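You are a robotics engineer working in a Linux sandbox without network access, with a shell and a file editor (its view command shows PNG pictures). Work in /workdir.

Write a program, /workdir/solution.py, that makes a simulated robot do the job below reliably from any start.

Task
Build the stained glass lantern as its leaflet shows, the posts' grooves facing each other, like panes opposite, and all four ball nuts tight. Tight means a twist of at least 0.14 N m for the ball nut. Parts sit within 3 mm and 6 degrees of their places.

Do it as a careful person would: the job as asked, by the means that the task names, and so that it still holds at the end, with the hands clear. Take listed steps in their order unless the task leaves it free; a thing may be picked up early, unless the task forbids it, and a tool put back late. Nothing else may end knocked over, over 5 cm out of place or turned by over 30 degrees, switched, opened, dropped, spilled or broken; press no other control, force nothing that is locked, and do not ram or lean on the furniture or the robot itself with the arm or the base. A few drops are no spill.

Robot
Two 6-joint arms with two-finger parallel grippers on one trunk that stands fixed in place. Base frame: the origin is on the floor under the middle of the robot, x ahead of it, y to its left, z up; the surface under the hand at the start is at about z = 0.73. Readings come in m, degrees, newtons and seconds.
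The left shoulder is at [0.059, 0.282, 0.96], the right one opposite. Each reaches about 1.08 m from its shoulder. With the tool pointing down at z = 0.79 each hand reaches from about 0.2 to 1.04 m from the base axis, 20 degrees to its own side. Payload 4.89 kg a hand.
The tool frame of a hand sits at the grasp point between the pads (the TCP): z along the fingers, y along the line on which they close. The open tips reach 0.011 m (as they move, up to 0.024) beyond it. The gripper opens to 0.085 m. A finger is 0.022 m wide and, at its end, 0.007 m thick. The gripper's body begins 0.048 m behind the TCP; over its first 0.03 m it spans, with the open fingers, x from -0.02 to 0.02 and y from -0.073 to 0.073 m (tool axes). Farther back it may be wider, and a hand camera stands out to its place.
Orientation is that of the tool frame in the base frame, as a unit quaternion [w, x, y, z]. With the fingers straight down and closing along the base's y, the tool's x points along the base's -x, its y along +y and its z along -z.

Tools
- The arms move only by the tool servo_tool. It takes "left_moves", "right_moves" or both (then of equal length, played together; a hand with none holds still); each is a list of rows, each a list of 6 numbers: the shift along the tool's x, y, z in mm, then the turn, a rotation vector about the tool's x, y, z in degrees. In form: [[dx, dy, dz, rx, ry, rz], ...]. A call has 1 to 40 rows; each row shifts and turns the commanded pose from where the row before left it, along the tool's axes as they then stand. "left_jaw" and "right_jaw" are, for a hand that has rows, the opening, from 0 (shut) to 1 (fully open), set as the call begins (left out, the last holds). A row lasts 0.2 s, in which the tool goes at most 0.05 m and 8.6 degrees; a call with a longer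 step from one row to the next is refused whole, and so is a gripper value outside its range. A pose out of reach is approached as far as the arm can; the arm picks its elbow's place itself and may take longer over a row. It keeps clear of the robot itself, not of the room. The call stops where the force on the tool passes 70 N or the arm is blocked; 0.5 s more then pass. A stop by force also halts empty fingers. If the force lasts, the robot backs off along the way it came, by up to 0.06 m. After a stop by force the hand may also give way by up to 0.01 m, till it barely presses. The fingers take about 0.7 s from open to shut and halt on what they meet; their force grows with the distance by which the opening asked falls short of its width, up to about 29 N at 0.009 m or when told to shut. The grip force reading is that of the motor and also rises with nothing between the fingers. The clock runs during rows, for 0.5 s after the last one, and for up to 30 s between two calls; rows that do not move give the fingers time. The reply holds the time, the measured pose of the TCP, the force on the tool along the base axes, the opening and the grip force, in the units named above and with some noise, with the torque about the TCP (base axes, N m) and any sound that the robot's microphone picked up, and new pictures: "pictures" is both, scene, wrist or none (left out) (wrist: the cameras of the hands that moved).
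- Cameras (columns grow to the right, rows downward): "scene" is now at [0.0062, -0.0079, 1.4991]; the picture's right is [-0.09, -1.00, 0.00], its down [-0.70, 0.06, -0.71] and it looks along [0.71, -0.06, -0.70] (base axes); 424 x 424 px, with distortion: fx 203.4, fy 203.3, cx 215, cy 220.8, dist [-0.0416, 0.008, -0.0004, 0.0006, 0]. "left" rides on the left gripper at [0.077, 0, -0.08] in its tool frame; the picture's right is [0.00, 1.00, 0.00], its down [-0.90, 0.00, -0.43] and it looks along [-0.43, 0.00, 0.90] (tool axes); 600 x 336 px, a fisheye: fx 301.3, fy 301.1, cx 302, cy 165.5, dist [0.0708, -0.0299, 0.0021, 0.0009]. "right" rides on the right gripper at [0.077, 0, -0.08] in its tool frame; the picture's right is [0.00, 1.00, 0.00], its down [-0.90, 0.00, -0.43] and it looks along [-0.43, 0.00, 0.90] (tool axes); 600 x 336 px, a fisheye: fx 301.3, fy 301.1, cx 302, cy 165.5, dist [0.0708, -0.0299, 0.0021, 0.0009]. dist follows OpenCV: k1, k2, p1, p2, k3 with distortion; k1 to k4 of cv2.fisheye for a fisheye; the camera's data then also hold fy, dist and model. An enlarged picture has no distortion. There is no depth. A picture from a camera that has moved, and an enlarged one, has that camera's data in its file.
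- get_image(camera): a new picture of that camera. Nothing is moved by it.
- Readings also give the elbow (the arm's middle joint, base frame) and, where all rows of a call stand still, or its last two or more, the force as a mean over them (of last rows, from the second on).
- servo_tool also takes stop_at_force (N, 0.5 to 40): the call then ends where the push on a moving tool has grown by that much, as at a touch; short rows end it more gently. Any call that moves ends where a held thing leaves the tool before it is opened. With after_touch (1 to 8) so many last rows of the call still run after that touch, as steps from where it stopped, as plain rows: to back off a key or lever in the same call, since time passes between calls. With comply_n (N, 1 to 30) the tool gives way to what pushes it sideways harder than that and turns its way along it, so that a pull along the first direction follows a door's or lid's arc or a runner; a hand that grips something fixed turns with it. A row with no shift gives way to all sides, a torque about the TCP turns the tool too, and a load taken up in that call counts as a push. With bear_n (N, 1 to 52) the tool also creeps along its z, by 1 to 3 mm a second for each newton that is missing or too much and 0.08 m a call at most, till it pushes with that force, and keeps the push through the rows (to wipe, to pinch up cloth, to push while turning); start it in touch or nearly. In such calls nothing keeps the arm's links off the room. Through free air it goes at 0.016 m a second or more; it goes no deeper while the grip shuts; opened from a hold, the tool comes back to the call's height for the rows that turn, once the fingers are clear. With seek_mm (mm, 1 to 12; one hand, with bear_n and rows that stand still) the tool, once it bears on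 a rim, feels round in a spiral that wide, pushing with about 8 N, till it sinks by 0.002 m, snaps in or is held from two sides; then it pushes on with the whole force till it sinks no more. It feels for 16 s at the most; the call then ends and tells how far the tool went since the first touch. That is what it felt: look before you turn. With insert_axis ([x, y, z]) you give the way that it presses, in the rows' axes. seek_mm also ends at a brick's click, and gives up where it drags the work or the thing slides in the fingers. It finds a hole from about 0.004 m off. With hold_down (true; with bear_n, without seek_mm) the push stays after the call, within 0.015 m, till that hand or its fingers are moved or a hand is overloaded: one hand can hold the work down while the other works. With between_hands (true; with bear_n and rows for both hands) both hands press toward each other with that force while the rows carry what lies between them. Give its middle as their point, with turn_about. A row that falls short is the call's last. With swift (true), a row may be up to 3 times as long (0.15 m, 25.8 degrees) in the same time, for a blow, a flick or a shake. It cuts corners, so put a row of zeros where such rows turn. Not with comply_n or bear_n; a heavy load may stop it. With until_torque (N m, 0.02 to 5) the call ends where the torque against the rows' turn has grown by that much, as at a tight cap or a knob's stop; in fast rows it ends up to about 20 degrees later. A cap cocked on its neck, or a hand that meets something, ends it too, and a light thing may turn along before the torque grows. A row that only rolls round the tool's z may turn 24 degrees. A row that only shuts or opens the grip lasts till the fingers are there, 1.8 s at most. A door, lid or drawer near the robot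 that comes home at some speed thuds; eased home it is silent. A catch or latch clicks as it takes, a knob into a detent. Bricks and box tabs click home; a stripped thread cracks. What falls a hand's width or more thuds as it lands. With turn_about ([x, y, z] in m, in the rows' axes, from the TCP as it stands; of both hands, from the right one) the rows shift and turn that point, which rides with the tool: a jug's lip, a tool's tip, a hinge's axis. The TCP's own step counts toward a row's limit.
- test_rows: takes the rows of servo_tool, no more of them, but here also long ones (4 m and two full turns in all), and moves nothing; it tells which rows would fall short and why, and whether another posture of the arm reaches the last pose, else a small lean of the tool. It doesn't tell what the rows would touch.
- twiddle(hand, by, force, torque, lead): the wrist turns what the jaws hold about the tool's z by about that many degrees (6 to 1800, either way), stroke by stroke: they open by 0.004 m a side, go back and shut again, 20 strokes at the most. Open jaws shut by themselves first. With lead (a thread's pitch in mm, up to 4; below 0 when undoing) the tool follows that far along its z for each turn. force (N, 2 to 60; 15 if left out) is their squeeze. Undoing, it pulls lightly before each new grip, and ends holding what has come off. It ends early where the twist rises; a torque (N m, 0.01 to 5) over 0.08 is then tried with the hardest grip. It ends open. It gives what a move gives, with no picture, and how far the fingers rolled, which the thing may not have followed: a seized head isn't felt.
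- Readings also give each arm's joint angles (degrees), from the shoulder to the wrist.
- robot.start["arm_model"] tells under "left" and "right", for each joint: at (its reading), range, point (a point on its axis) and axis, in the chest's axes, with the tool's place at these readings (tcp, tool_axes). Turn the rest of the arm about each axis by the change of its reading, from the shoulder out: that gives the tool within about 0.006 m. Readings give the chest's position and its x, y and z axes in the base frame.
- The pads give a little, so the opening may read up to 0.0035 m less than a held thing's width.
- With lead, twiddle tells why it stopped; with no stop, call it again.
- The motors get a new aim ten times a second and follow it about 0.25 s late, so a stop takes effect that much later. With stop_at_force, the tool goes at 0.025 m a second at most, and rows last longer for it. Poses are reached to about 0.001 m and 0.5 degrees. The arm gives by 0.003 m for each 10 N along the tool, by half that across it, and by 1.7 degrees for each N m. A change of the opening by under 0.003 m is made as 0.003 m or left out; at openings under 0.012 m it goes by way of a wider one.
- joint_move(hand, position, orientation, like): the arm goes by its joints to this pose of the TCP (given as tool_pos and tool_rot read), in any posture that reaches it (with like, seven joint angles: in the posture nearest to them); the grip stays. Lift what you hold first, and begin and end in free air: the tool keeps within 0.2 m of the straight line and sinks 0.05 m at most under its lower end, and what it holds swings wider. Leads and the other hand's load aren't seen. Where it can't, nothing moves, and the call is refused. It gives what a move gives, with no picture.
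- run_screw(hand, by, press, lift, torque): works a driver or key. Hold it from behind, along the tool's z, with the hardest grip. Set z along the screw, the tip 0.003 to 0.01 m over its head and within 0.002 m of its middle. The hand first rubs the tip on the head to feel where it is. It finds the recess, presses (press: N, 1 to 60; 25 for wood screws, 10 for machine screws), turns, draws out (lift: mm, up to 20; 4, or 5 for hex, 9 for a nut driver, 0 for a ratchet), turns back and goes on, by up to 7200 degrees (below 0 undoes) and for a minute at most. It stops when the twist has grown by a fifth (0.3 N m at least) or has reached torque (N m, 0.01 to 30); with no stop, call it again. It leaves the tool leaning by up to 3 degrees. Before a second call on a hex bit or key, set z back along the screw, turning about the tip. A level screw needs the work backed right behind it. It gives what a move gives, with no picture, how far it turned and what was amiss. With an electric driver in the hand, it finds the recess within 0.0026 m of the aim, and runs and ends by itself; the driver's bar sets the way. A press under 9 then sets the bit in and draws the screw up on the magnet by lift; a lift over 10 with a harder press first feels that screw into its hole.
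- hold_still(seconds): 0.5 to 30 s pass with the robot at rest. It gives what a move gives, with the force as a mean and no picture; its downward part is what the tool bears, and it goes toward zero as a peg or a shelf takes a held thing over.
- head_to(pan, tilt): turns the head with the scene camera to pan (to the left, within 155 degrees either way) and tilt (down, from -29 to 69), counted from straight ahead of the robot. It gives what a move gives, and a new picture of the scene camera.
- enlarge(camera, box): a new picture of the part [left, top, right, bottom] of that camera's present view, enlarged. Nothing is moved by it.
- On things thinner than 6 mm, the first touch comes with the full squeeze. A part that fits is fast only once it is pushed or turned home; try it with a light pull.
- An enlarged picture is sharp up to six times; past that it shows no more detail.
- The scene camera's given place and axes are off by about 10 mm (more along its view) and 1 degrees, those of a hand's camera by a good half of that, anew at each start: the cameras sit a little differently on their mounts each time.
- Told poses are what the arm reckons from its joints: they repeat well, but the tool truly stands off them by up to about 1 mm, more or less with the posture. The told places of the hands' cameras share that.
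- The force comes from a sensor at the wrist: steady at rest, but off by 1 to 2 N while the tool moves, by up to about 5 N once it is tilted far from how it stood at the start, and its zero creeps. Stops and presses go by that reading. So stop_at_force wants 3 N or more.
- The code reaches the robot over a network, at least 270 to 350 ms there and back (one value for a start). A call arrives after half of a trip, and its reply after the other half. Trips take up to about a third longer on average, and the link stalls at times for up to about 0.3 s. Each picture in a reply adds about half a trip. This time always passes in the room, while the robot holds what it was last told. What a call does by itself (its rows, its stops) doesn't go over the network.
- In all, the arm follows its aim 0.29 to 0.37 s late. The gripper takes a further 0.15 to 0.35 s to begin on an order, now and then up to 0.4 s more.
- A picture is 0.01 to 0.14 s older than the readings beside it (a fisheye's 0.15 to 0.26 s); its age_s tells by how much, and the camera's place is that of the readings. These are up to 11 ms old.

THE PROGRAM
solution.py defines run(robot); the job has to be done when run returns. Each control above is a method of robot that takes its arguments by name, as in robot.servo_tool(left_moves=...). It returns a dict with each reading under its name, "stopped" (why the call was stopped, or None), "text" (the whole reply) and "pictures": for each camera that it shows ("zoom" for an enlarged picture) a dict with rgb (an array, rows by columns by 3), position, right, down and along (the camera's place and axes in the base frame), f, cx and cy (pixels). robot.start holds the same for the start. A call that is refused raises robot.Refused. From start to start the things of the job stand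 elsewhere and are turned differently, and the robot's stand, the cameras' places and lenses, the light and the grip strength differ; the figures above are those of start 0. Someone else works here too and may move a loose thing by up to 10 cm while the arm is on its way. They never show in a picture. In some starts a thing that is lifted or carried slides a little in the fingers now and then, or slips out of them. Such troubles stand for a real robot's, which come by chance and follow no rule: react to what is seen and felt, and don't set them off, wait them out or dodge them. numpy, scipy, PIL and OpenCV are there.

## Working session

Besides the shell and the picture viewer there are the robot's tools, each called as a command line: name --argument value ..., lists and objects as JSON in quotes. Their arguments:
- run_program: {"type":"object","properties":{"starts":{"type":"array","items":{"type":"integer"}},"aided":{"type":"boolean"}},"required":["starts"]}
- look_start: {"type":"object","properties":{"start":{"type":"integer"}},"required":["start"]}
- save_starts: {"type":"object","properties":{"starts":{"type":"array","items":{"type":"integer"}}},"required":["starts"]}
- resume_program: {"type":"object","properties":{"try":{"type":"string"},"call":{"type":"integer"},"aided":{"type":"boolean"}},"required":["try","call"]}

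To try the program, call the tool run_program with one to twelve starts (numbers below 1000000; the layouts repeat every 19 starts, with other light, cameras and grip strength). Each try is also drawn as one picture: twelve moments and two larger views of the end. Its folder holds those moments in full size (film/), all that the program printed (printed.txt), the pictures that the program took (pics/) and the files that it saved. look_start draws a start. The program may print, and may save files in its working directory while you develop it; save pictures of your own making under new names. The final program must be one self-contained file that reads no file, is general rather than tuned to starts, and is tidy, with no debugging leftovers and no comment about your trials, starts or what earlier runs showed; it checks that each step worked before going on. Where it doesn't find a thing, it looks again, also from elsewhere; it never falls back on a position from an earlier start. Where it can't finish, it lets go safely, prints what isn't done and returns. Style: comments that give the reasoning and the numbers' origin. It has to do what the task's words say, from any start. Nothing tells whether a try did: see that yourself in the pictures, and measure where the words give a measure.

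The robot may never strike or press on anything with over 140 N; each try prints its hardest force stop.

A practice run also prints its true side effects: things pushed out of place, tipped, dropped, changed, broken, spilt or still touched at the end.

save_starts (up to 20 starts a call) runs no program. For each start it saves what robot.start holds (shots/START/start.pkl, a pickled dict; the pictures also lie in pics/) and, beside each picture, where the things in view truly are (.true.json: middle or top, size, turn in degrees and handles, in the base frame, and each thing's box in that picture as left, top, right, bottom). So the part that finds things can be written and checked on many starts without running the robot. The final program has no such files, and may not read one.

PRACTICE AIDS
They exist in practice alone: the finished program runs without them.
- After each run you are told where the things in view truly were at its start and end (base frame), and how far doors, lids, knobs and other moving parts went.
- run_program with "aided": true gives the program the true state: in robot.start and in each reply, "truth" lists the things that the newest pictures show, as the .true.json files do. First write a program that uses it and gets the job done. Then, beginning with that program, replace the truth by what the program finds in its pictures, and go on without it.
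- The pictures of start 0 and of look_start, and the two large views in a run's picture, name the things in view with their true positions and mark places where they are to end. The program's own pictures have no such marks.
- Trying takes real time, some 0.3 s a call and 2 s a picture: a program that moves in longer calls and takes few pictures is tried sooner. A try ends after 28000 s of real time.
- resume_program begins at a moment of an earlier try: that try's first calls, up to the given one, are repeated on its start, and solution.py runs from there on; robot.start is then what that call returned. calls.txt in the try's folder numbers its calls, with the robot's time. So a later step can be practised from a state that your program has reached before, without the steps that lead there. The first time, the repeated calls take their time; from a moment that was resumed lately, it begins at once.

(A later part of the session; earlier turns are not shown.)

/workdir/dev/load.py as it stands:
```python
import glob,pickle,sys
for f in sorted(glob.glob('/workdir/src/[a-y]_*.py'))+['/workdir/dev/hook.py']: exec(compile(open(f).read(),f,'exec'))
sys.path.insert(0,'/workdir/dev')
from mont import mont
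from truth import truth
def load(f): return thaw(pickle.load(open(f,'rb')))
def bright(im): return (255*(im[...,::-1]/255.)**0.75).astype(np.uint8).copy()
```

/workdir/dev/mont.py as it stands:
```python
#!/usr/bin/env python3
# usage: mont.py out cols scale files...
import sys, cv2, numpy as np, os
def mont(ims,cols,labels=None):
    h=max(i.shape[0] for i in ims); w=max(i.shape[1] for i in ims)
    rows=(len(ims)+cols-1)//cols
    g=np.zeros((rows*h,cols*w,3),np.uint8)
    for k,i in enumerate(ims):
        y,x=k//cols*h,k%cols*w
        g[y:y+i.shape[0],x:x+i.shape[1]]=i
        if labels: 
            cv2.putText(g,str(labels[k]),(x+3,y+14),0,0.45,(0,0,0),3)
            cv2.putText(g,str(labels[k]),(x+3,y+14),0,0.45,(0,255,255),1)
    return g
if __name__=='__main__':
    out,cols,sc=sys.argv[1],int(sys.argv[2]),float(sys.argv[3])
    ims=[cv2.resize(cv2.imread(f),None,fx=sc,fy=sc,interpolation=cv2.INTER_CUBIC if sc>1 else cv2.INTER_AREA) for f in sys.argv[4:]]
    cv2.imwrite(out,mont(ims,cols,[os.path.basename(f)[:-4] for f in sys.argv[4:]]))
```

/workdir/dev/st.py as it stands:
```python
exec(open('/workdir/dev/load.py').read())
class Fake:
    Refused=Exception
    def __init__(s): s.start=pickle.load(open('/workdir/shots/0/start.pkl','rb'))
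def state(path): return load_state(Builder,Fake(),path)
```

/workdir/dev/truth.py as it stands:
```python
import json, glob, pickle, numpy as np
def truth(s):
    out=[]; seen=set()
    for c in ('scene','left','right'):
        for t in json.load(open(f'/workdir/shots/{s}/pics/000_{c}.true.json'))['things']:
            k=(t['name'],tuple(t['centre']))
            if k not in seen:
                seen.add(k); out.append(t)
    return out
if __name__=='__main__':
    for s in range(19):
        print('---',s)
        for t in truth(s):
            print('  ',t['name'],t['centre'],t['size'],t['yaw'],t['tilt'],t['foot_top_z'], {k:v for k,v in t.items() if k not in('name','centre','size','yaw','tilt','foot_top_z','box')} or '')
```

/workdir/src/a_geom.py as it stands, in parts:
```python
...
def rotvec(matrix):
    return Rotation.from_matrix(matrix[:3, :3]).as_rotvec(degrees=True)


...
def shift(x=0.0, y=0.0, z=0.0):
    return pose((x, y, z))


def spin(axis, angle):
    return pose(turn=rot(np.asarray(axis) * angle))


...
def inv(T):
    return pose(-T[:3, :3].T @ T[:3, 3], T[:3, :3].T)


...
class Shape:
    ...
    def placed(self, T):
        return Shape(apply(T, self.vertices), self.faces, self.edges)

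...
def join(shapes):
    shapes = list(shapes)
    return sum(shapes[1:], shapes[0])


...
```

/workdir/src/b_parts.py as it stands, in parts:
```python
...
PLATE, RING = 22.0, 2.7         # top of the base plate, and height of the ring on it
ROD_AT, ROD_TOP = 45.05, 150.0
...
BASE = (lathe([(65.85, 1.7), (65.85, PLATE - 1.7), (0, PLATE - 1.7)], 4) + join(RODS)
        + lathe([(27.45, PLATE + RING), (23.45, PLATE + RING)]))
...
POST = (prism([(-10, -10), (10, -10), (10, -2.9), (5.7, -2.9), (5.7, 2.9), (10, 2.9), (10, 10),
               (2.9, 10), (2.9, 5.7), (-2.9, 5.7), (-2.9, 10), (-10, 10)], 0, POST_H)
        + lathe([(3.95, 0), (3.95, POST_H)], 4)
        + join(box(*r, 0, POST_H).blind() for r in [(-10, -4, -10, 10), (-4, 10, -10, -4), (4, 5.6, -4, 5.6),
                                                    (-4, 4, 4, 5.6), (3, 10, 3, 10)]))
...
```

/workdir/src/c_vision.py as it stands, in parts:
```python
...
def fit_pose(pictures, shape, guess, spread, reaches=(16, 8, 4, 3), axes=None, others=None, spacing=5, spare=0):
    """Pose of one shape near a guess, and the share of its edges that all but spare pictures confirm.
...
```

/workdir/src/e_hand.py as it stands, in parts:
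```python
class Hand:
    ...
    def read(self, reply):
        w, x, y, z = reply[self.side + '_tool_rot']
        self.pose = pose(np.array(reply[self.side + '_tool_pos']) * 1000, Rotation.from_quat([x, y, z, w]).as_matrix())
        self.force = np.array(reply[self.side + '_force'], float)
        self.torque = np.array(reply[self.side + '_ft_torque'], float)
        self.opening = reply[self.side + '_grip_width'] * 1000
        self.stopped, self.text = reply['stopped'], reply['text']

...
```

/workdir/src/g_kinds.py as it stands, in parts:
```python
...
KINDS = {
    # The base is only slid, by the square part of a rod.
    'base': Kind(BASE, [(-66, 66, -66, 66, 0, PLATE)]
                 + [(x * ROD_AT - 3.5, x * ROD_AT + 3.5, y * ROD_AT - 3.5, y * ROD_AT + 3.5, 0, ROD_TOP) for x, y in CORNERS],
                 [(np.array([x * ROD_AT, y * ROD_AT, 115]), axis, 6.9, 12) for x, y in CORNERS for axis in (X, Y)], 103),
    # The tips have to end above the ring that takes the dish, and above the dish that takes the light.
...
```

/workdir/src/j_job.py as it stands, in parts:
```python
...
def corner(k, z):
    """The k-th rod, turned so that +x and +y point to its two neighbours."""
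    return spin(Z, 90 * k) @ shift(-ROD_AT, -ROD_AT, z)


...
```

```bash
cd /workdir; grep -n "#####\|sits\|TROUBLE\|EXPER" runs/028_start104/log.txt | cut -c1-130 | sed -n 5,60p; cat > dev/q26.py <<'E'
exec(open('/workdir/dev/st.py').read())
# yaw of the four posts in every lantern picture of a run
import os
from multiprocessing import Pool
def job(f):
    P,shape,guess=load(f)
    B,q=fit_pose(P,shape,guess,(2,2,1,.15,.15,1),(24,12,6,3))
    out=[]
    for k in range(4):
        o=join([BASE]+[KINDS['pane'].bulk.placed(spin(Z,90*j)@shift(0,-ROD_AT,PLATE)) for j in range(4)]*0).placed(B)
        S=B@corner(k,PLATE)
        T,qq=max((fit_pose(P,POST,S@spin(Z,y),(.5,.5,.5,.2,.2,3),(8,4,3),others=o,spacing=3) for y in (-5,0,5)),key=lambda r:r[1])
        out.append('%5.1f(%.2f)'%(rotvec(inv(S)@T)[2],qq) if qq>0.45 else '    -      ')
    return os.path.basename(f)[:3]+' q%.2f '%q+' '.join(out)
if __name__=='__main__':
    fs=sorted(glob.glob(sys.argv[1]+'/data/*_lantern*'))[int(sys.argv[2]):]
    with Pool(2) as p: R=p.map(job,fs,1)
    names={os.path.basename(f)[:3]:os.path.basename(f)[4:-4] for f in glob.glob(sys.argv[1]+'/data/*')}
    for r in R: print(r, names.get('%03d'%(int(r[:3])+1)))
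E
OMP_NUM_THREADS=1 OPENBLAS_NUM_THREADS=1 python dev/q26.py runs/028_start104 8
```

```text
61:##### post 1
78: sits post 1 q 0.88 [-0.26 -1.01 -1.99] [0.21 0.03 0.15]
80:##### post 2
97: sits post 2 q 0.90 [ 0.63  0.07 -0.85] [ 0.05  0.09 -0.18]
99:##### post 3
116: sits post 3 q 0.97 [-1.04 -0.34 -2.08] [ 0.04 -0.26 -0.04]
118:##### post 4
124:EXPERIMENT drop post 4 [479.13 -33.98 899.05] yaw 19.08 tilt 0.61
125:TROUBLE post 4 dropped for a test [ 479.8  -33.5 1006.5] yaw 109.22 tilt 179.53
126:##### post 4
150: sits post 4 q 0.90 [ 0.22 -0.5   0.11] [ 0.11  0.11 -0.12]
152:##### pane 1
171: sits pane 1 q 0.99 [-0.04 -0.12 -0.27] [ 0.44 -0.08  0.25]
173:##### pane 2
188: sits pane 2 q 0.79 [-0.1   1.25  0.07] [ 0.2  -0.26 -0.45]
190:##### pane 3
207: sits pane 3 q 0.67 [-0.05 -0.81  0.72] [ 0.07 -0.19  1.15]
209:##### pane 4
216:EXPERIMENT drop pane 4 [587.96 -32.34 913.16] yaw -3.89 tilt 0.66
217:TROUBLE pane 4 dropped for a test [ 587.8  -31.6 1015.4] yaw 175.88 tilt 177.83
218:##### pane 4
236:TROUBLE pane 4 the pane 4 is no longer where it was [329.7 110.1 790.5] yaw 25.41 tilt 179.84
237:##### pane 4
263: sits pane 4 q 0.74 [ 0.12 -0.31  1.29] [-0.13  0.1   0.66]
265:##### frame
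271:EXPERIMENT drop frame [607.56 -91.04 896.42] yaw -13.95 tilt 0.15
272:TROUBLE frame dropped for a test [ 651.4 -101.9  920.5] yaw 76.10 tilt 179.66
273:##### frame
305: sits frame q 0.86 [-0.77  0.46 -0.8 ] [0.15 0.33 0.42]
042 q0.80     -         0.3(0.96)     -           -       f_post1
047 q0.87     -           -           -           -       h_post2
050 q0.90     -           -           -           -       lantern
051 q0.85  -0.0(0.96)   0.3(0.94)  -3.3(0.52)     -       f_post2
056 q0.87  -0.2(0.91)   0.2(0.88)  -2.8(0.47)  -2.3(0.49) h_post3
059 q0.86  -0.1(0.90)   0.4(0.88)  -0.5(0.56)  -3.0(0.48) lantern
060 q0.82  -0.3(0.95)   0.3(0.88)   0.0(0.97)     -       f_post3
072 q0.85     -         0.5(0.85)  -0.3(0.85)     -       h_post4
075 q0.86     -         0.7(0.84)  -0.1(0.84)     -       lantern
076 q0.81  -0.4(0.95)  -1.5(0.85)   0.2(0.86)  -0.5(0.95) f_post4
085 q0.84  -0.3(0.92)  -0.1(0.91)   0.4(0.98)  -0.2(0.97) h_pane1
087 q0.85  -0.1(0.89)   0.0(0.92)   0.8(0.95)  -0.2(0.96) lantern
088 q0.78  -0.0(0.92)   0.6(0.86)  -5.4(0.78)   5.6(0.93) f_pane1
093 q0.75   0.2(0.99)   0.2(0.96)  -6.4(0.90)   5.5(0.77) h_pane2
095 q0.72   2.8(0.94)   0.1(0.95)  -6.3(0.90)   5.1(0.75) lantern
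096 q0.75   1.4(0.79)  -0.3(0.96)  -6.4(0.90)   5.4(0.70) f_pane2
101 q0.73   0.3(0.75)  -0.8(0.89)  -7.1(0.94)   6.2(0.81) h_pane3
103 q0.72   0.2(0.73)   0.1(0.89)  -6.9(0.94)   6.2(0.80) lantern
104 q0.70   0.2(0.78)   0.2(0.84)  -3.2(0.90)   6.2(0.78) f_pane3
131 q0.68  -3.9(0.91)   4.2(0.56)  -6.9(0.81)   6.4(0.91) h_pane4
133 q0.67  -3.6(0.89)   4.0(0.59)  -7.0(0.81)   6.7(0.92) lantern
134 q0.75   0.6(0.87)   1.7(0.64)  -6.7(0.78)   0.4(0.89) f_pane4
152 q0.72  -4.5(0.59)   4.4(0.87)  -6.9(0.98)     -       h_frame
155 q0.72  -5.1(0.55)   4.8(0.88)  -5.7(0.98)     -       lantern
156 q0.39     -           -           -           -       f_frame
```

```bash
cd /workdir; sed -n 1,58p src/b_parts.py; ls -d runs/02[1-6]*/data | wc -l; df -h . | tail -1
```

```text
# ---------------------------------------------------------------- the kit
# The sizes were measured on the parts. Each part has its origin in the middle of its underside.

TABLE = 730.0           # as the task gives it; the cameras measure the last millimetres
BOARD = 10.0            # the two boards on which the kit is laid out
PITCH, ROWS = 44.0, 130.0       # on their board, posts and panes stand in two rows
PEGS = PITCH * np.array([1.5, 0.5, -0.5, -1.5])
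PLATE, RING = 22.0, 2.7         # top of the base plate, and height of the ring on it
ROD_AT, ROD_TOP = 45.05, 150.0
POST_H, PANE_H, PANE_W, PANE_T, FRAME_H = 110.0, 108.0, 77.0, 3.6, 8.0
FRAME_Z = PLATE + POST_H
NUT_Z = FRAME_Z + FRAME_H
ROOF_PLUG = 6.0
LEAFLET_LEAN = 0.15     # mm back for each mm up, at the least
CORNERS = [(1, 1), (-1, 1), (-1, -1), (1, -1)]

ROD = (lathe([(3.45, PLATE), (3.45, 127), (2.9, 130.5)], 4)
       + lathe([(2.95, 130.5), (2.95, 148.5), (2.0, ROD_TOP), (0, ROD_TOP)], 12))
RODS = [ROD.placed(shift(ROD_AT * x, ROD_AT * y)) for x, y in CORNERS]
# The plate's edges are rounded, so its outline shows short of its top and its underside.
BASE = (lathe([(65.85, 1.7), (65.85, PLATE - 1.7), (0, PLATE - 1.7)], 4) + join(RODS)
        + lathe([(27.45, PLATE + RING), (23.45, PLATE + RING)]))
DISH = lathe([(0, 0), (23.1, 0), (23.1, 11.3), (20.05, 11.3), (20.05, 2.2), (0, 2.2)])
HOLLOW = lathe([(20.05, 11.3)])
LIGHT = lathe([(0, 0), (19.1, 0), (19.1, 14.5), (0, 14.5)])
NUT = lathe([(2.6, 0), (10.05, 0), (10.05, 12.1), (7, 12.1), (3.9, 15), (5.8, 17), (6.55, 21.2),
             (3, 24.2), (0, 25)], 16, 25)
# A post has a square bore, and grooves in its faces toward +x and +y.
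POST = (prism([(-10, -10), (10, -10), (10, -2.9), (5.7, -2.9), (5.7, 2.9), (10, 2.9), (10, 10),
               (2.9, 10), (2.9, 5.7), (-2.9, 5.7), (-2.9, 10), (-10, 10)], 0, POST_H)
        + lathe([(3.95, 0), (3.95, POST_H)], 4)
        + join(box(*r, 0, POST_H).blind() for r in [(-10, -4, -10, 10), (-4, 10, -10, -4), (4, 5.6, -4, 5.6),
                                                    (-4, 4, 4, 5.6), (3, 10, 3, 10)]))
FRAME = (lathe([(31, 0), (59, 0), (59, FRAME_H), (31, FRAME_H), (31, 0)], 4)
         + join(lathe([(3.5, 0), (3.5, FRAME_H)], 12).placed(shift(ROD_AT * x, ROD_AT * y)) for x, y in CORNERS))
ROOF = (lathe([(30, 0), (30, ROOF_PLUG), (35.05, ROOF_PLUG), (35.05, 8.7), (0, 8.7)], 4)
        + lathe([(31, 8.7), (8, 32)], 4).blind() + lathe([(10.05, 32), (10.05, 34.1), (0, 34.1)], 4)
        + lathe([(0, 40.2), (8.95, 40.2), (8.95, 51.7), (0, 51.7)], 16))
# The board of the posts, from their row, and on it the rails between which the panes stand.
RACK = [(-33, 215, -97, 97, -BOARD, 0)] + [(ROWS - 30, ROWS + 30, y - 9, y + 9, 0, 15) for y in PEGS]
TRAY = (-135, 135, -104.5, 104.5, 0, BOARD)
TRAY_BARS = [(-4, 128, y - 4.5, y + 4.5, BOARD, 22) for y in (11, 65)]        # the frame rests on these


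def make_pane():
    """Glass in the x-z plane with a round lead along each of its four edges."""
    r = PANE_T / 2
    x, z = PANE_W / 2 - r, PANE_H - r

    def lead(length):
        return lathe([(0, -r), (0.7 * r, -0.7 * r), (r, 0), (r, length), (0.7 * r, length + 0.7 * r),
                      (0, length + r)], 8, 60)
    return (join(lead(z - r).placed(shift(s * x, 0, r)) for s in (-1, 1))
            + join(lead(2 * x).placed(shift(-x, 0, h) @ spin(Y, 90)) for h in (r, z))
            + box(-x, x, -0.8, 0.8, r, z).blind())


58
/dev/vda        252G   21G   61G  26% /
```

```bash
cd /workdir; cat > dev/q27.py <<'E'
exec(open('/workdir/dev/st.py').read())
import os
from multiprocessing import Pool
def yaws(f):
    P,shape,guess=load(f)
    B,q=fit_pose(P,shape,guess,(2,2,1,.15,.15,1),(24,12,6,3))
    out=[]
    for k in range(4):
        S=B@corner(k,PLATE)
        T,qq=max((fit_pose(P,POST,S@spin(Z,y),(.5,.5,.5,.2,.2,3),(8,4,3),others=BASE.placed(B),spacing=3) for y in (-5,0,5)),key=lambda r:r[1])
        out.append('%5.1f(%.2f)'%(rotvec(inv(S)@T)[2],qq) if qq>0.45 else '    -      ')
    return ' '.join(out)
def job(d):
    fs=sorted(glob.glob(d+'/data/*')); last=[i for i,f in enumerate(fs) if '_f_pane' in f]
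    if not last or 'lantern' not in fs[last[-1]-1]: return d+' none'
    return d[5:]+' '+yaws(fs[last[-1]-1])
if __name__=='__main__':
    with Pool(2) as p: R=p.map(job,sorted(glob.glob(sys.argv[1])),1)
    print('\n'.join(R))
E
OMP_NUM_THREADS=1 OPENBLAS_NUM_THREADS=1 python dev/q27.py 'runs/02[4568]_*'
```

```text
runs/025_start36 none
runs/025_start37 none
runs/025_start57 none
runs/025_start60 none
runs/025_start61 none
025_start80   0.2(0.86)  -0.5(0.60)   0.8(0.79)   0.2(0.91)
025_start83   1.3(0.54)   2.7(0.92)   0.2(0.87)   0.2(0.84)
025_start84  -7.3(0.57)   0.8(0.82)   0.3(0.88)   0.8(0.88)
runs/025_start85 none
025_start86   0.7(0.75)   2.2(0.55)   0.5(0.77)   0.1(0.88)
025_start87  -0.1(0.70)   0.7(0.96)  -2.8(0.85)  -6.5(0.54)
025_start88  -1.1(0.84)  -0.9(0.93)   1.0(0.79)   0.3(0.51)
026_start85  -1.2(0.83)  -1.0(0.60)  -0.9(0.81)   0.2(0.91)
026_start89   0.1(0.84)  -7.0(0.55)  -0.1(0.76)   1.3(0.88)
026_start90  -1.1(0.79)  -5.1(0.52)   0.6(0.76)   0.5(0.91)
026_start91  -3.9(0.49)   0.6(0.76)   1.9(0.92)  -1.2(0.82)
026_start92  -0.5(0.87)  -7.7(0.66)  -0.4(0.79)  -0.3(0.90)
026_start93  -0.5(0.84)  -1.1(0.61)   1.7(0.85)  -0.5(0.91)
026_start94     -         0.2(0.87)   0.1(0.91)  -0.4(0.81)
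026_start95  -0.4(0.81)  -3.6(0.49)  -1.2(0.78)   0.3(0.93)
026_start96  -0.3(0.89)  -2.8(0.60)  -0.4(0.80)   1.1(0.93)
026_start97  -0.8(0.78)   2.7(0.50)  -1.3(0.80)   0.4(0.94)
026_start98  -2.4(0.56)   1.7(0.79)  -0.1(0.89)   0.3(0.80)
026_start99   1.5(0.54)   0.1(0.83)   0.4(0.91)   0.6(0.86)
028_start100  -3.1(0.61)   0.4(0.81)  -0.8(0.90)   0.1(0.89)
028_start101  -4.2(0.54)   0.6(0.79)   0.9(0.91)  -0.5(0.88)
028_start102   1.6(0.59)  -0.9(0.88)   1.1(0.93)   0.2(0.78)
028_start103  -0.2(0.90)  -1.0(0.65)   4.3(0.77)   0.3(0.94)
028_start104   0.6(0.87)   1.7(0.64)  -6.7(0.78)   0.4(0.89)
runs/028_start107 none
028_start108  -0.2(0.86)   0.2(0.54)  -0.4(0.81)  -0.9(0.90)
runs/028_start109 none
```

```bash
cd /workdir; sed -n 152,207p runs/028_start104/log.txt | cut -c1-170; grep -n "pane 4" runs/028_start107/log.txt | head -20 | cut -c1-170
```

```text
##### pane 1
measure pane 1 [651.43 227.37 739.71] yaw -16.54 tilt 1.87 q 0.82 moved [-0.19 -0.36  0.81] 0.3s
measure pane 2 [638.7  187.74 739.48] yaw -16.41 tilt 0.64 q 0.81 moved [-0.37  2.19  0.58] 0.5s
measure pane 3 [627.95 149.17 739.1 ] yaw -16.45 tilt 1.50 q 0.79 moved [1.43 5.79 0.2 ] 0.3s
measure pane 4 [616.43 106.72 738.58] yaw -16.50 tilt 1.49 q 0.86 moved [ 2.44  5.52 -0.32] 0.3s
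measure pane 1 [651.31 227.39 739.89] yaw -16.80 tilt 1.80 q 0.84 moved [-0.12  0.02  0.19] 0.3s
 follow pane 1 q 0.93 [ 0.37 -0.44  0.09] [-0.04 -0.09  0.32]
 short -0.8 (3.6, 0, 4) False
 close_on #416 pane 1 tool [652.2 229.9 842.8] yaw -16.44 tilt 178.11 held [ 0.05  0.   -0.91] F [0.2 0.3 2.3] T [60. 70.  0.] open 4.3 
 held pane 1 q 0.26 [ 0.76  0.22 -0.2 ] [0.   0.2  0.02] open 4.3
 lantern q 0.85 [-0.3 -0.4 -0. ] [0.2  0.15 0.26]
 held pane 1 q 0.65 [ 0.36 -0.66 -0.24] [ 0.32  0.11 -0.08] open 4.3
 lantern q 0.85 [ 0.1   0.34 -0.24] [ 0.05 -0.03  0.03]
 aim #424 [ -0.01   0.69 117.85] [ 0.32  0.02 -0.03] F [ 0.6 -0.6  1.3] T [80. 90. 10.] open 4.3 
 sink #426 to 104.0 [  0.44  -0.68 103.65] [-0.08 -0.1  -0.03] F [ 1.  -0.1  1.5] T [ 0. 60. 10.] open 4.3 
 sink #431 to 5.0 [ 0.78 -1.27  4.84] [-0.01 -0.01 -0.03] F [1.4 0.8 2.2] T [20.  0. 30.] open 4.3 
 sink #432 to -4.0 [ 1.21 -1.25 -0.05] [-0.08 -0.1  -0.03] F [1.1 0.2 2.6] T [-30.   0.  30.] open 4.3 STOP
 lantern q 0.78 [-0.08  0.01 -0.17] [-0.06 -0.05 -0.05]
 follow pane 1 q 0.99 [-0.11  0.06 -0.27] [-0.16 -0.42  0.25]
 sits pane 1 q 0.99 [-0.04 -0.12 -0.27] [ 0.44 -0.08  0.25]
== state pane 1 call 436
##### pane 2
measure pane 2 [638.77 186.59 738.98] yaw -16.40 tilt 1.29 q 0.74 moved [ 0.07 -1.15 -0.5 ] 0.3s
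 follow pane 2 q 0.79 [ 0.3  -0.65  0.12] [-0.03  0.2  -0.5 ]
 short 0.1 (3.6, 0, 4) False
 close_on #447 pane 2 tool [640.3 187.3 843. ] yaw 163.32 tilt 178.91 held [0.27 0.   0.15] F [ 0.4 -0.3  1.9] T [-120.  120.   30.] open 4.3 
 held pane 2 q 0.50 [ 0.04  0.35 -0.72] [-0.09  0.05 -0.24] open 4.3
 lantern q 0.76 [-0.18 -0.2   0.52] [-0.04  0.19 -0.23]
 held pane 2 q 0.49 [ 0.21  0.31 -0.12] [-0.12 -0.02  0.18] open 4.3
 lantern q 0.73 [ 0.13 -0.11  0.  ] [ 0.03 -0.01 -0.02]
 aim #455 [ -0.43  -0.39 117.84] [-0.36 -0.22 -0.06] F [ 0.7 -0.1  1. ] T [ 20. 100.  20.] open 4.3 
 sink #466 to 104.0 [ -0.4    0.53 103.25] [ 0.08  0.31 -0.06] F [ 0.1 -0.4  1.1] T [60. 20. 20.] open 4.3 
 sink #471 to 5.0 [-0.47  0.97  5.04] [ 0.12 -0.18 -0.06] F [ 0.  -0.7  1.1] T [110.  10.  20.] open 4.3 
 sink #472 to -4.0 [-0.7   0.9  -0.06] [ 0.2  -0.09 -0.06] F [ 0.1 -0.5  2.6] T [120. -10.  10.] open 4.3 STOP
 lantern q 0.74 [-0.29  0.11 -0.11] [ 0.05  0.03 -0.07]
 follow pane 2 q 0.79 [ 1.25 -0.14  0.07] [-0.3  -0.15 -0.45]
 sits pane 2 q 0.79 [-0.1   1.25  0.07] [ 0.2  -0.26 -0.45]
== state pane 2 call 476
##### pane 3
measure pane 3 [628.04 149.19 738.38] yaw -16.42 tilt 1.48 q 0.73 moved [ 0.09  0.02 -0.72] 0.3s
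 follow pane 3 q 0.75 [-0.78 -1.06 -0.02] [-0.53  0.06 -0.03]
 short 0.4 (3.6, 0, 4) False
 close_on #486 pane 3 tool [626.3 146.1 842.5] yaw 163.43 tilt 179.27 held [0.28 0.   0.39] F [-0.9 -2.3  1.6] T [-230.   60.   50.] open 4.3 
 held pane 3 q 0.34 [-0.13  0.2  -1.23] [0.08 0.62 0.14] open 4.3
 lantern q 0.72 [ 0.49  0.13 -0.09] [-0.   -0.18  0.27]
 held pane 3 q 0.33 [ 0.32  0.6  -1.1 ] [-0.08  1.05  0.4 ] open 4.3
 lantern q 0.71 [-0.27  0.07 -0.24] [-0.04  0.    0.01]
 aim #494 [  0.08  -0.84 117.61] [-0.25  0.34  0.08] F [ 0.6 -0.3  0.8] T [ 60. 110.  30.] open 4.3 
 sink #505 to 104.0 [  0.33   0.39 108.31] [0.13 0.03 0.08] F [ 0.4 -0.5  2.4] T [60. 80. 20.] open 4.3 STOP
 sink #509 to 104.0 [ -0.57   0.32 108.01] [0.13 0.03 0.08] F [ 0.3 -0.7  0.7] T [90. 50. 20.] open 4.3 STOP
 sink #517 to 104.0 [  0.61  -1.08 103.41] [0.13 0.03 0.08] F [ 0.7 -0.7  0.9] T [110.  90.  20.] open 4.3 
 sink #522 to 5.0 [ 0.7  -1.13  5.31] [0.13 0.03 0.08] F [ 0.4 -0.9  0.9] T [140.  70.  30.] open 4.3 
 sink #523 to -4.0 [ 0.31 -1.23 -1.19] [ 0.14 -0.09  0.08] F [ 0.6 -0.6  2.4] T [90. 30. 20.] open 4.3 STOP
 lantern q 0.71 [-0.21 -0.11  0.37] [-0.02  0.08  0.01]
 follow pane 3 q 0.67 [-0.2  -0.79  0.72] [ 0.03 -0.2   1.15]
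 sits pane 3 q 0.67 [-0.05 -0.81  0.72] [ 0.07 -0.19  1.15]
136:measure pane 4 [568.96  51.69 740.51] yaw -5.72 tilt 1.31 q 0.81 moved [1.08 5.5  0.08] 0.5s
206:##### pane 4
207:measure pane 4 [568.44  48.37 740.83] yaw -5.16 tilt 0.27 q 0.80 moved [-0.52 -3.32  0.32] 0.3s
208: follow pane 4 q 0.84 [-0.11 -0.33  0.14] [0.27 0.02 0.79]
210: close_on #529 pane 4 tool [567.9  46.8 844. ] yaw 175.76 tilt 179.28 held [-0.26  0.   -0.73] F [ 0.4 -0.5  0.2] T [ 90. 100. -50.] open 4.4 
211: held pane 4 q 0.43 [-0.92 -0.16  0.15] [ 0.19 -0.12 -0.03] open 4.4
213: held pane 4 q 0.18 [ 0.71 -0.2  -0.44] [ 0.02  0.35 -0.15] open 4.4
219: held pane 4 q 0.16 [ 0.71 -0.15 -0.44] [ 0.02  0.35 -0.19] open 4.4
225: held pane 4 q 0.19 [ 0.83 -0.19 -1.42] [ 0.01  0.23 -0.12] open 4.4
231: held pane 4 q 0.31 [ 0.94 -0.2  -0.52] [ 0.05  0.44 -0.15] open 4.4
237: held pane 4 q 0.44 [ 1.12 -0.26 -1.99] [ 0.01  0.26 -0.09] open 4.4
243: held pane 4 q 0.16 [ 1.68  0.03 -1.55] [-0.    0.51  0.07] open 4.4
249: held pane 4 q 0.18 [1.16 0.05 0.97] [ 0.05  0.71 -0.1 ] open 4.4
253:TROUBLE pane 4 the pane 4 does not go in [ 556.5 -203.5  996.1] yaw 176.22 tilt 179.77
254:##### pane 4
256: held pane 4 q 0.28 [ 0.06 -0.   -0.49] [ 0.04 -0.06  0.02] open 4.4
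262: held pane 4 q 0.21 [0.01 0.13 1.63] [ 0.03  0.29 -0.1 ] open 4.4
268: held pane 4 q 0.34 [-0.18  0.08  1.47] [ 0.07  0.18 -0.07] open 4.4
274: held pane 4 q 0.37 [0.04 0.05 1.39] [ 0.07  0.26 -0.09] open 4.4
280: held pane 4 q 0.36 [ 0.03 -0.09 -0.24] [ 0.01 -0.03  0.1 ] open 4.4
```

```bash
cd /workdir; sed -n '/EXPERIMENT drop post 2/,/== state post 2/p' runs/028_start107/log.txt | cut -c1-170;  sed -n 206,232p runs/028_start107/log.txt | cut -c1-150; ls runs/028_start107/ov | grep -n "post2\|lantern" | sed -n 1,45p | tr '\n' ' '
```

```text
EXPERIMENT drop post 2 [ 573.61 -169.47  908.01] yaw 68.67 tilt 0.09
TROUBLE post 2 dropped for a test [ 573.5 -170.3 1015.5] yaw -111.19 tilt 179.64
##### post 2
 spot post 2 False
 spot post 2 [ 606.39 -196.91  878.  ] yaw -114.00 tilt 90.00
measure post 2 [ 583.61 -218.6   890.17] yaw 152.59 tilt 115.16 q 0.23 moved [-22.78 -21.69  12.17] 0.8s
 spot post 2 False
 spot post 2 [ 519.28 -238.38  878.  ] yaw 94.00 tilt 90.00
measure post 2 [ 513.46 -230.43  890.26] yaw 86.59 tilt 61.37 q 0.30 moved [-5.83  7.96 12.26] 1.0s
 leaning post 2 0.91 [ 573.94 -171.78  771.52] yaw -32.52 tilt 14.77
measure post 2 [ 544.09 -187.06  775.91] yaw 125.80 tilt 34.23 q 0.29 moved [-29.84 -15.28   4.39] 0.9s
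 odd [ 573.54 -171.52  771.89] yaw -32.52 tilt 14.97 0.83
 follow post 2 q 0.80 [ 0.27 -0.16 -0.23] [ 0.09 -0.08  0.27]
 short 0.2 (20, 0, 4) False
 close_on #207 post 2 tool [ 592.4 -192.5  874.9] yaw 147.71 tilt 165.40 held [0.24 0.   0.2 ] F [ 0.4  1.  -1.3] T [-100.   70.   30.] open 20.0 
 held post 2 q 0.73 [0.18 0.22 0.63] [-0.07  0.74  0.08] open 20.0
 lantern q 0.90 [-0.11 -0.04 -0.77] [ 0.02  0.04 -0.08]
 held post 2 q 0.81 [ 0.07 -0.07  0.11] [ 0.01 -0.03 -0.02] open 20.0
 held post 2 q 0.79 [-0.05 -0.01  0.03] [ 0.    0.   -0.09] open 20.0
 lantern q 0.90 [0.06 0.17 0.28] [-0.03 -0.02  0.05]
 aim #216 [  0.17  -0.19 135.23] [-0.07  0.08  0.27] F [ 1.  -0.8  0.5] T [120. 160. -20.] open 20.0 
 sink #227 to 122.0 [  0.43  -0.05 122.03] [-0.07  0.19 -0.19] F [ 0.3 -0.6  0.3] T [100.  30. -10.] open 20.0 
 sink #233 to 5.0 [ 0.84 -0.05  4.63] [-0.07  0.08 -0.19] F [ 0.3 -0.5  0.8] T [90. 50.  0.] open 20.0 
 sink #234 to -4.0 [ 0.53 -0.06 -1.57] [-0.07  0.08 -0.19] F [ 0.3 -0.8  1.5] T [150.  70. -20.] open 20.0 STOP
 lantern q 0.92 [-0.14 -0.32  0.46] [-0.07  0.01 -0.02]
 follow post 2 q 0.88 [ 0.22 -0.1  -0.65] [ 0.15 -0.01  0.13]
 grooves [0.81 0.87 0.82 0.41]
 sits post 2 q 0.88 [ 0.22 -0.09 -0.65] [0.15 0.   0.13]
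== state post 2 call 238
##### pane 4
measure pane 4 [568.44  48.37 740.83] yaw -5.16 tilt 0.27 q 0.80 moved [-0.52 -3.32  0.32] 0.3s
 follow pane 4 q 0.84 [-0.11 -0.33  0.14] [0.27 0.02 0.79]
 short -0.7 (3.6, 0, 4) False
 close_on #529 pane 4 tool [567.9  46.8 844. ] yaw 175.76 tilt 179.28 held [-0.26  0.   -0.73] F [ 0.4 -0.5  0.2] T [ 90. 100. -50.] open 4.4 
 held pane 4 q 0.43 [-0.92 -0.16  0.15] [ 0.19 -0.12 -0.03] open 4.4
 lantern q 0.81 [ 0.81  0.58 -0.08] [-0.03 -0.14 -0.03]
 held pane 4 q 0.18 [ 0.71 -0.2  -0.44] [ 0.02  0.35 -0.15] open 4.4
 lantern q 0.82 [-0.37 -0.31 -0.04] [-0.02 -0.    0.04]
 aim #537 [  1.18  -0.2  117.6 ] [ 0.07 -0.34  0.12] F [ 0.3 -0.7 -0.9] T [120.  90. -30.] open 4.4 
 sink #548 to 104.0 [ -0.2   -0.95 109.89] [0.16 0.24 0.23] F [ 0.5 -0.5  0.9] T [ 70. 150.   0.] open 4.4 STOP
 sink #560 to 104.0 [ -1.52   0.54 109.89] [-0.29  0.11  0.23] F [ 0.4 -0.7  0.5] T [30. 80. 10.] open 4.4 STOP
 sink #565 to 104.0 [ -0.12  -0.55 109.69] [ 0.17  0.13 -0.11] F [ 0.5 -1.1  0.5] T [150. 100. -10.] open 4.4 STOP
 held pane 4 q 0.16 [ 0.71 -0.15 -0.44] [ 0.02  0.35 -0.19] open 4.4
 lantern q 0.81 [-0.01  0.05 -0.08] [0.01 0.02 0.02]
 aim #571 [  0.42  -0.16 117.18] [ 0.17 -0.01 -0.13] F [ 0.3 -0.5 -0.2] T [ 90. 100.  10.] open 4.4 
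 sink #573 to 104.0 [  0.25   0.74 109.87] [ 0.16  0.11 -0.13] F [ 0.2 -0.5  0.8] T [60. 90. 10.] open 4.4 STOP
 sink #576 to 104.0 [ -0.89  -0.24 109.77] [ 0.16  0.11 -0.13] F [ 0.6 -1.   0.5] T [150. 150.  10.] open 4.4 STOP
 sink #588 to 104.0 [  0.32  -0.36 109.87] [ 0.16  0.11 -0.13] F [ 0.5 -0.3  1.1] T [ 50. 120. -20.] open 4.4 STOP
 held pane 4 q 0.19 [ 0.83 -0.19 -1.42] [ 0.01  0.23 -0.12] open 4.4
 lantern q 0.79 [ 0.06 -0.   -0.01] [-0.01  0.03 -0.06]
 aim #594 [  0.32  -0.71 117.48] [-0.4   0.06  0.39] F [-0.1 -0.8 -0.3] T [120.  10. -10.] open 4.4 
 sink #605 to 104.0 [ -0.64   0.76 109.67] [ 0.17  0.08 -0.07] F [ 0.5 -0.7  0.8] T [100. 120.  20.] open 4.4 STOP
 sink #617 to 104.0 [ -1.06  -1.98 109.87] [ 0.18 -0.04 -0.07] F [ 0.3 -0.6  0.7] T [90. 70. 10.] open 4.4 STOP
 sink #623 to 104.0 [  1.18   0.48 109.88] [ 0.17  0.08 -0.07] F [ 0.4 -0.4  0.4] T [60. 80. 20.] open 4.4 STOP
 held pane 4 q 0.31 [ 0.94 -0.2  -0.52] [ 0.05  0.44 -0.15] open 4.4
 lantern q 0.81 [ 0.18 -0.11 -0.15] [ 0.03 -0.05  0.02]
8:007_lantern.jpg 11:010_lantern.jpg 12:011_lantern.jpg 18:017_lantern.jpg 21:020_lantern.jpg 22:021_lantern.jpg 28:027_lantern.jpg 31:030_lantern.jpg 32:031_lantern.jpg 34:033_post2.jpg 35:034_post2.jpg 36:035_f_post2.jpg 37:036_h_post2.jpg 42:041_post2.jpg 43:042_post2.jpg 48:047_post2.jpg 49:048_post2.jpg 50:049_lean_post2.jpg 51:050_lean_post2.jpg 52:051_lean_post2.jpg 53:052_lean_post2.jpg 54:053_post2.jpg 55:054_post2.jpg 56:055_f_post2.jpg 57:056_h_post2.jpg 58:057_lantern.jpg 59:058_h_post2.jpg 60:059_h_post2.jpg 61:060_lantern.jpg 62:061_lantern.jpg 63:062_f_post2.jpg 68:067_lantern.jpg 71:070_lantern.jpg 72:071_lantern.jpg 78:077_lantern.jpg 81:080_lantern.jpg 82:081_lantern.jpg 107:106_lantern.jpg 109:108_lantern.jpg 110:109_lantern.jpg 116:115_lantern.jpg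 118:117_lantern.jpg 119:118_lantern.jpg 125:124_lantern.jpg 127:126_lantern.jpg 
```

```bash
cd /workdir; python dev/mont.py view/m.jpg 3 0.7 runs/028_start107/ov/{052_lean_post2,055_f_post2,056_h_post2,062_f_post2,126_lantern}.jpg runs/028_start103/ov/$(ls runs/028_start103/ov | grep lean_frame | head -1); sed -n '/EXPERIMENT drop frame/,$p' runs/028_start103/log.txt | cut -c1-130 | head -24
```

```text
EXPERIMENT drop frame [789.75 -39.7  907.  ] yaw -24.31 tilt 0.25
TROUBLE frame dropped for a test [748.9 -21.1 930.8] yaw 66.01 tilt 179.59
##### frame
 spot frame False
 spot frame False
 spot frame False
 spot frame False
 spot frame False
 spot frame False
 leaning frame 0.90 [807.96 -43.27 829.18] yaw -121.14 tilt 70.80
 spot frame False
 spot frame False
 spot frame False
 spot frame False
 spot frame False
 spot frame False
 leaning frame 0.92 [808.07 -43.22 829.06] yaw -121.14 tilt 70.88
 leaning frame 0.92 [808.01 -43.27 829.16] yaw -121.14 tilt 70.87
 leaning frame 0.93 [808.12 -43.31 828.95] yaw 58.88 tilt 70.89
 spot frame False
 spot frame False
 spot frame False
 spot frame False
 spot frame False
```

View /workdir/view/m.jpg

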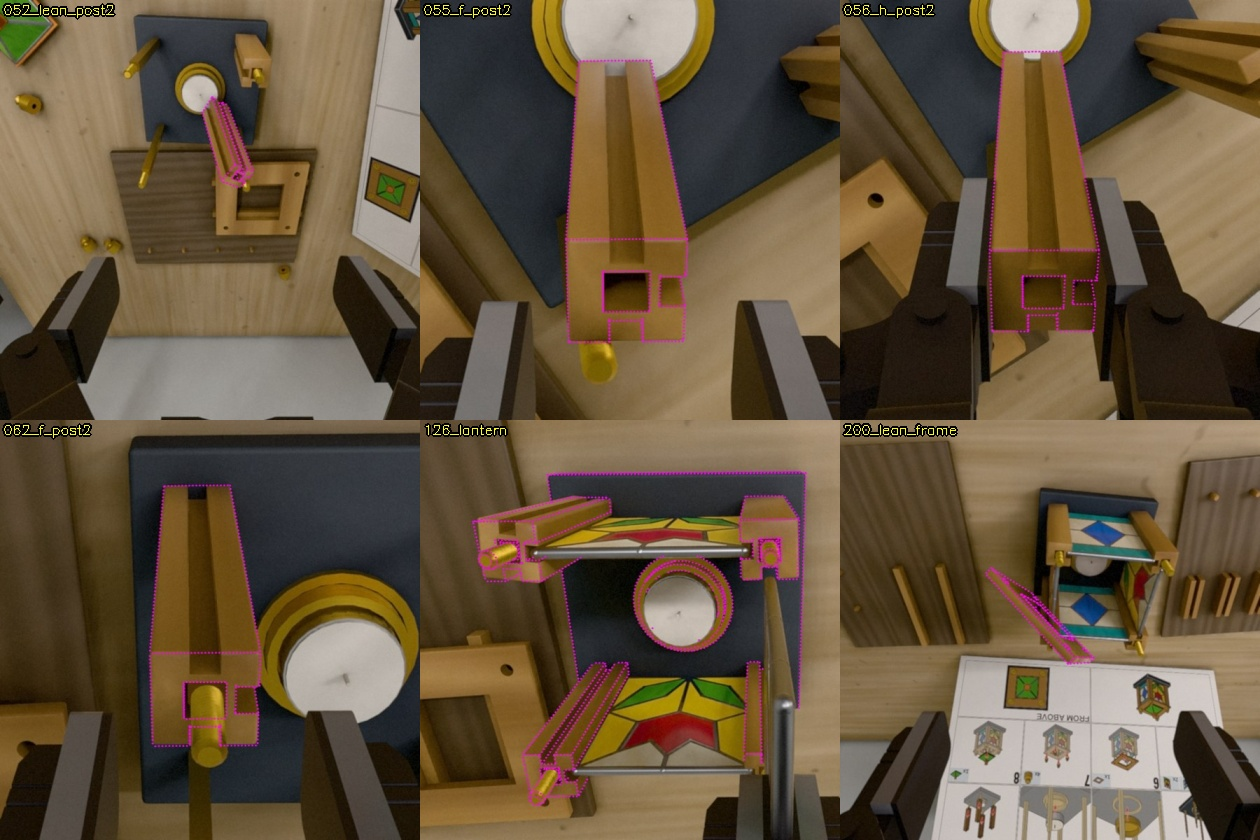

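```bash
cd /workdir; sed -n '/^def edge_points/,/^def fit_pose/p' src/c_vision.py; cat dev/load.py
```

```text
def edge_points(picture, shape, spacing):
    """Evenly spaced visible points on the edges of a shape that is given in the camera's frame."""
    V, quads, edges = shape.vertices, shape.vertices[shape.faces], shape.edges
    facing = (np.cross(quads[:, 2] - quads[:, 0], quads[:, 3] - quads[:, 1]) * quads[:, 0]).sum(1) > 0
    edges = edges[((edges[:, 2] < 0) | (facing[edges[:, 2]] != facing[edges[:, 3]])) & (V[edges[:, :2], 2] > 15).all(1)]
    along = picture.pixels(V[edges[:, 1]]) - picture.pixels(V[edges[:, 0]])
    lengths = np.linalg.norm(along, axis=1)
    ends = np.r_[0, np.cumsum(np.minimum(lengths, 1500))]
    marks = np.arange(spacing / 2, ends[-1], spacing)
    k = np.searchsorted(ends, marks, 'right') - 1
    i, j, t = edges[k, 0], edges[k, 1], (marks - ends[k]) / (ends[k + 1] - ends[k])
    t = (t * V[i, 2] / (t * V[i, 2] + (1 - t) * V[j, 2]))[:, None]
    points = V[i] * (1 - t) + V[j] * t
    uv = picture.pixels(points)
    ok = picture.holds(uv)
    if picture.plain:
        body = silhouette(picture, V, shape.faces[np.isin(shape.faces[:, 0], shape.edges[:, :2])])
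        ok[ok] = cv2.erode(body, np.ones((3, 3), np.uint8))[tuple(np.round(uv[ok, ::-1].T / 2).astype(int))] == 0
    ok[ok] = ~hidden(points[ok], shape)
    return i[ok], j[ok], t[ok], uv[ok], (along[k] / lengths[k, None])[ok]


def edges_near(picture, uv, tangents, reach):
    """Offsets and strengths (0 to 1) of the four strongest parallel edges within reach of each point."""
    normals, steps = tangents[:, ::-1] * [-1, 1], np.arange(-reach - 2, reach + 3)
    lines = []
    for side in (-2, 0, 2):
        grid = (uv[:, None] + normals[:, None] * steps[:, None] + tangents[:, None] * side).astype(np.float32)
        lines.append(cv2.remap(picture.logs, grid[..., 0], grid[..., 1], cv2.INTER_LINEAR,
                               borderMode=cv2.BORDER_REPLICATE))
    mean = sum(lines) / 3
    slope = (np.linalg.norm(mean[:, 2:] - mean[:, :-2], axis=2) / 2
             - np.linalg.norm(lines[2] - lines[0], axis=2)[:, 1:-1] / 4)
    left, mid, right = slope[:, :-2], slope[:, 1:-1], slope[:, 2:]
    peaks = np.where((mid >= left) & (mid > right), np.maximum(mid - 0.008, 0), 0)     # 0.008 is grain
    offsets = steps[2:-2] + np.clip((left - right) / np.minimum(2 * (left + right - 2 * mid), -1e-9), -0.5, 0.5)
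    best = np.argsort(-peaks, 1)[:, :4]
    peaks = np.take_along_axis(peaks, best, 1)
    return normals, np.take_along_axis(offsets, best, 1), peaks / (peaks + 0.04)


def fit(pictures, scene, spread, reaches, start=None, spacing=5):
    """Finds the parameters x at which the edges of scene(x) lie on edges of the pictures.

    scene(x) gives one shape for each picture, in its camera's frame; spread says how far from 0
    each parameter may be. Each model point is drawn softly to the edges near it, less and less far.
    Returns x and, for each picture, the share of the points that ended on an edge.
    """
    spread = np.asarray(spread, float)
    x = np.zeros(len(spread)) if start is None else np.array(start, float)
    quality = np.zeros(len(pictures))
    for reach in reaches:
        moved = [scene(x + 0.01 * step) for step in np.eye(len(x))]
        rows = []
        for n, (picture, shape) in enumerate(zip(pictures, scene(x))):
            i, j, t, uv, tangents = edge_points(picture, shape, spacing)
            if len(i) >= 12:
                normals, offsets, strengths = edges_near(picture, uv, tangents, reach)
                slopes = [((picture.pixels(m[n].vertices[i] * (1 - t) + m[n].vertices[j] * t) - uv) * normals).sum(1)
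                          for m in moved]
                rows.append((np.transpose(slopes) / 0.01, offsets, strengths, np.full(len(i), n)))
        if not rows:
            return x, np.zeros(len(pictures))
        J, offsets, strengths, owner = (np.concatenate(part) for part in zip(*rows))
        dx = np.zeros(len(x))
        for sigma in np.geomspace(reach / 2, max(reach / 8, 0.8), 12):
            pull = strengths * np.exp(-0.5 * ((offsets - (J @ dx)[:, None]) / sigma) ** 2)
            pull /= pull.sum(1, keepdims=True) + 0.3
            weight = 0.25 / sigma ** 2          # neighbouring points err alike, so four count as one
            dx = np.linalg.solve(J.T @ (J * pull.sum(1, keepdims=True)) * weight + np.diag(spread ** -2),
                                 J.T @ (pull * offsets).sum(1) * weight - x / spread ** 2)
        x = x + dx
        near = ((np.abs(offsets - (J @ dx)[:, None]) < 1.6) * strengths).max(1)
        quality = np.array([np.minimum(near[owner == n] * 4, 1).mean() if (owner == n).any() else 0.0
                            for n in range(len(pictures))])
    return x, quality


def fit_pose(pictures, shape, guess, spread, reaches=(16, 8, 4, 3), axes=None, others=None, spacing=5, spare=0):
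import glob,pickle,sys
for f in sorted(glob.glob('/workdir/src/[a-y]_*.py'))+['/workdir/dev/hook.py']: exec(compile(open(f).read(),f,'exec'))
sys.path.insert(0,'/workdir/dev')
from mont import mont
from truth import truth
def load(f): return thaw(pickle.load(open(f,'rb')))
def bright(im): return (255*(im[...,::-1]/255.)**0.75).astype(np.uint8).copy()
```

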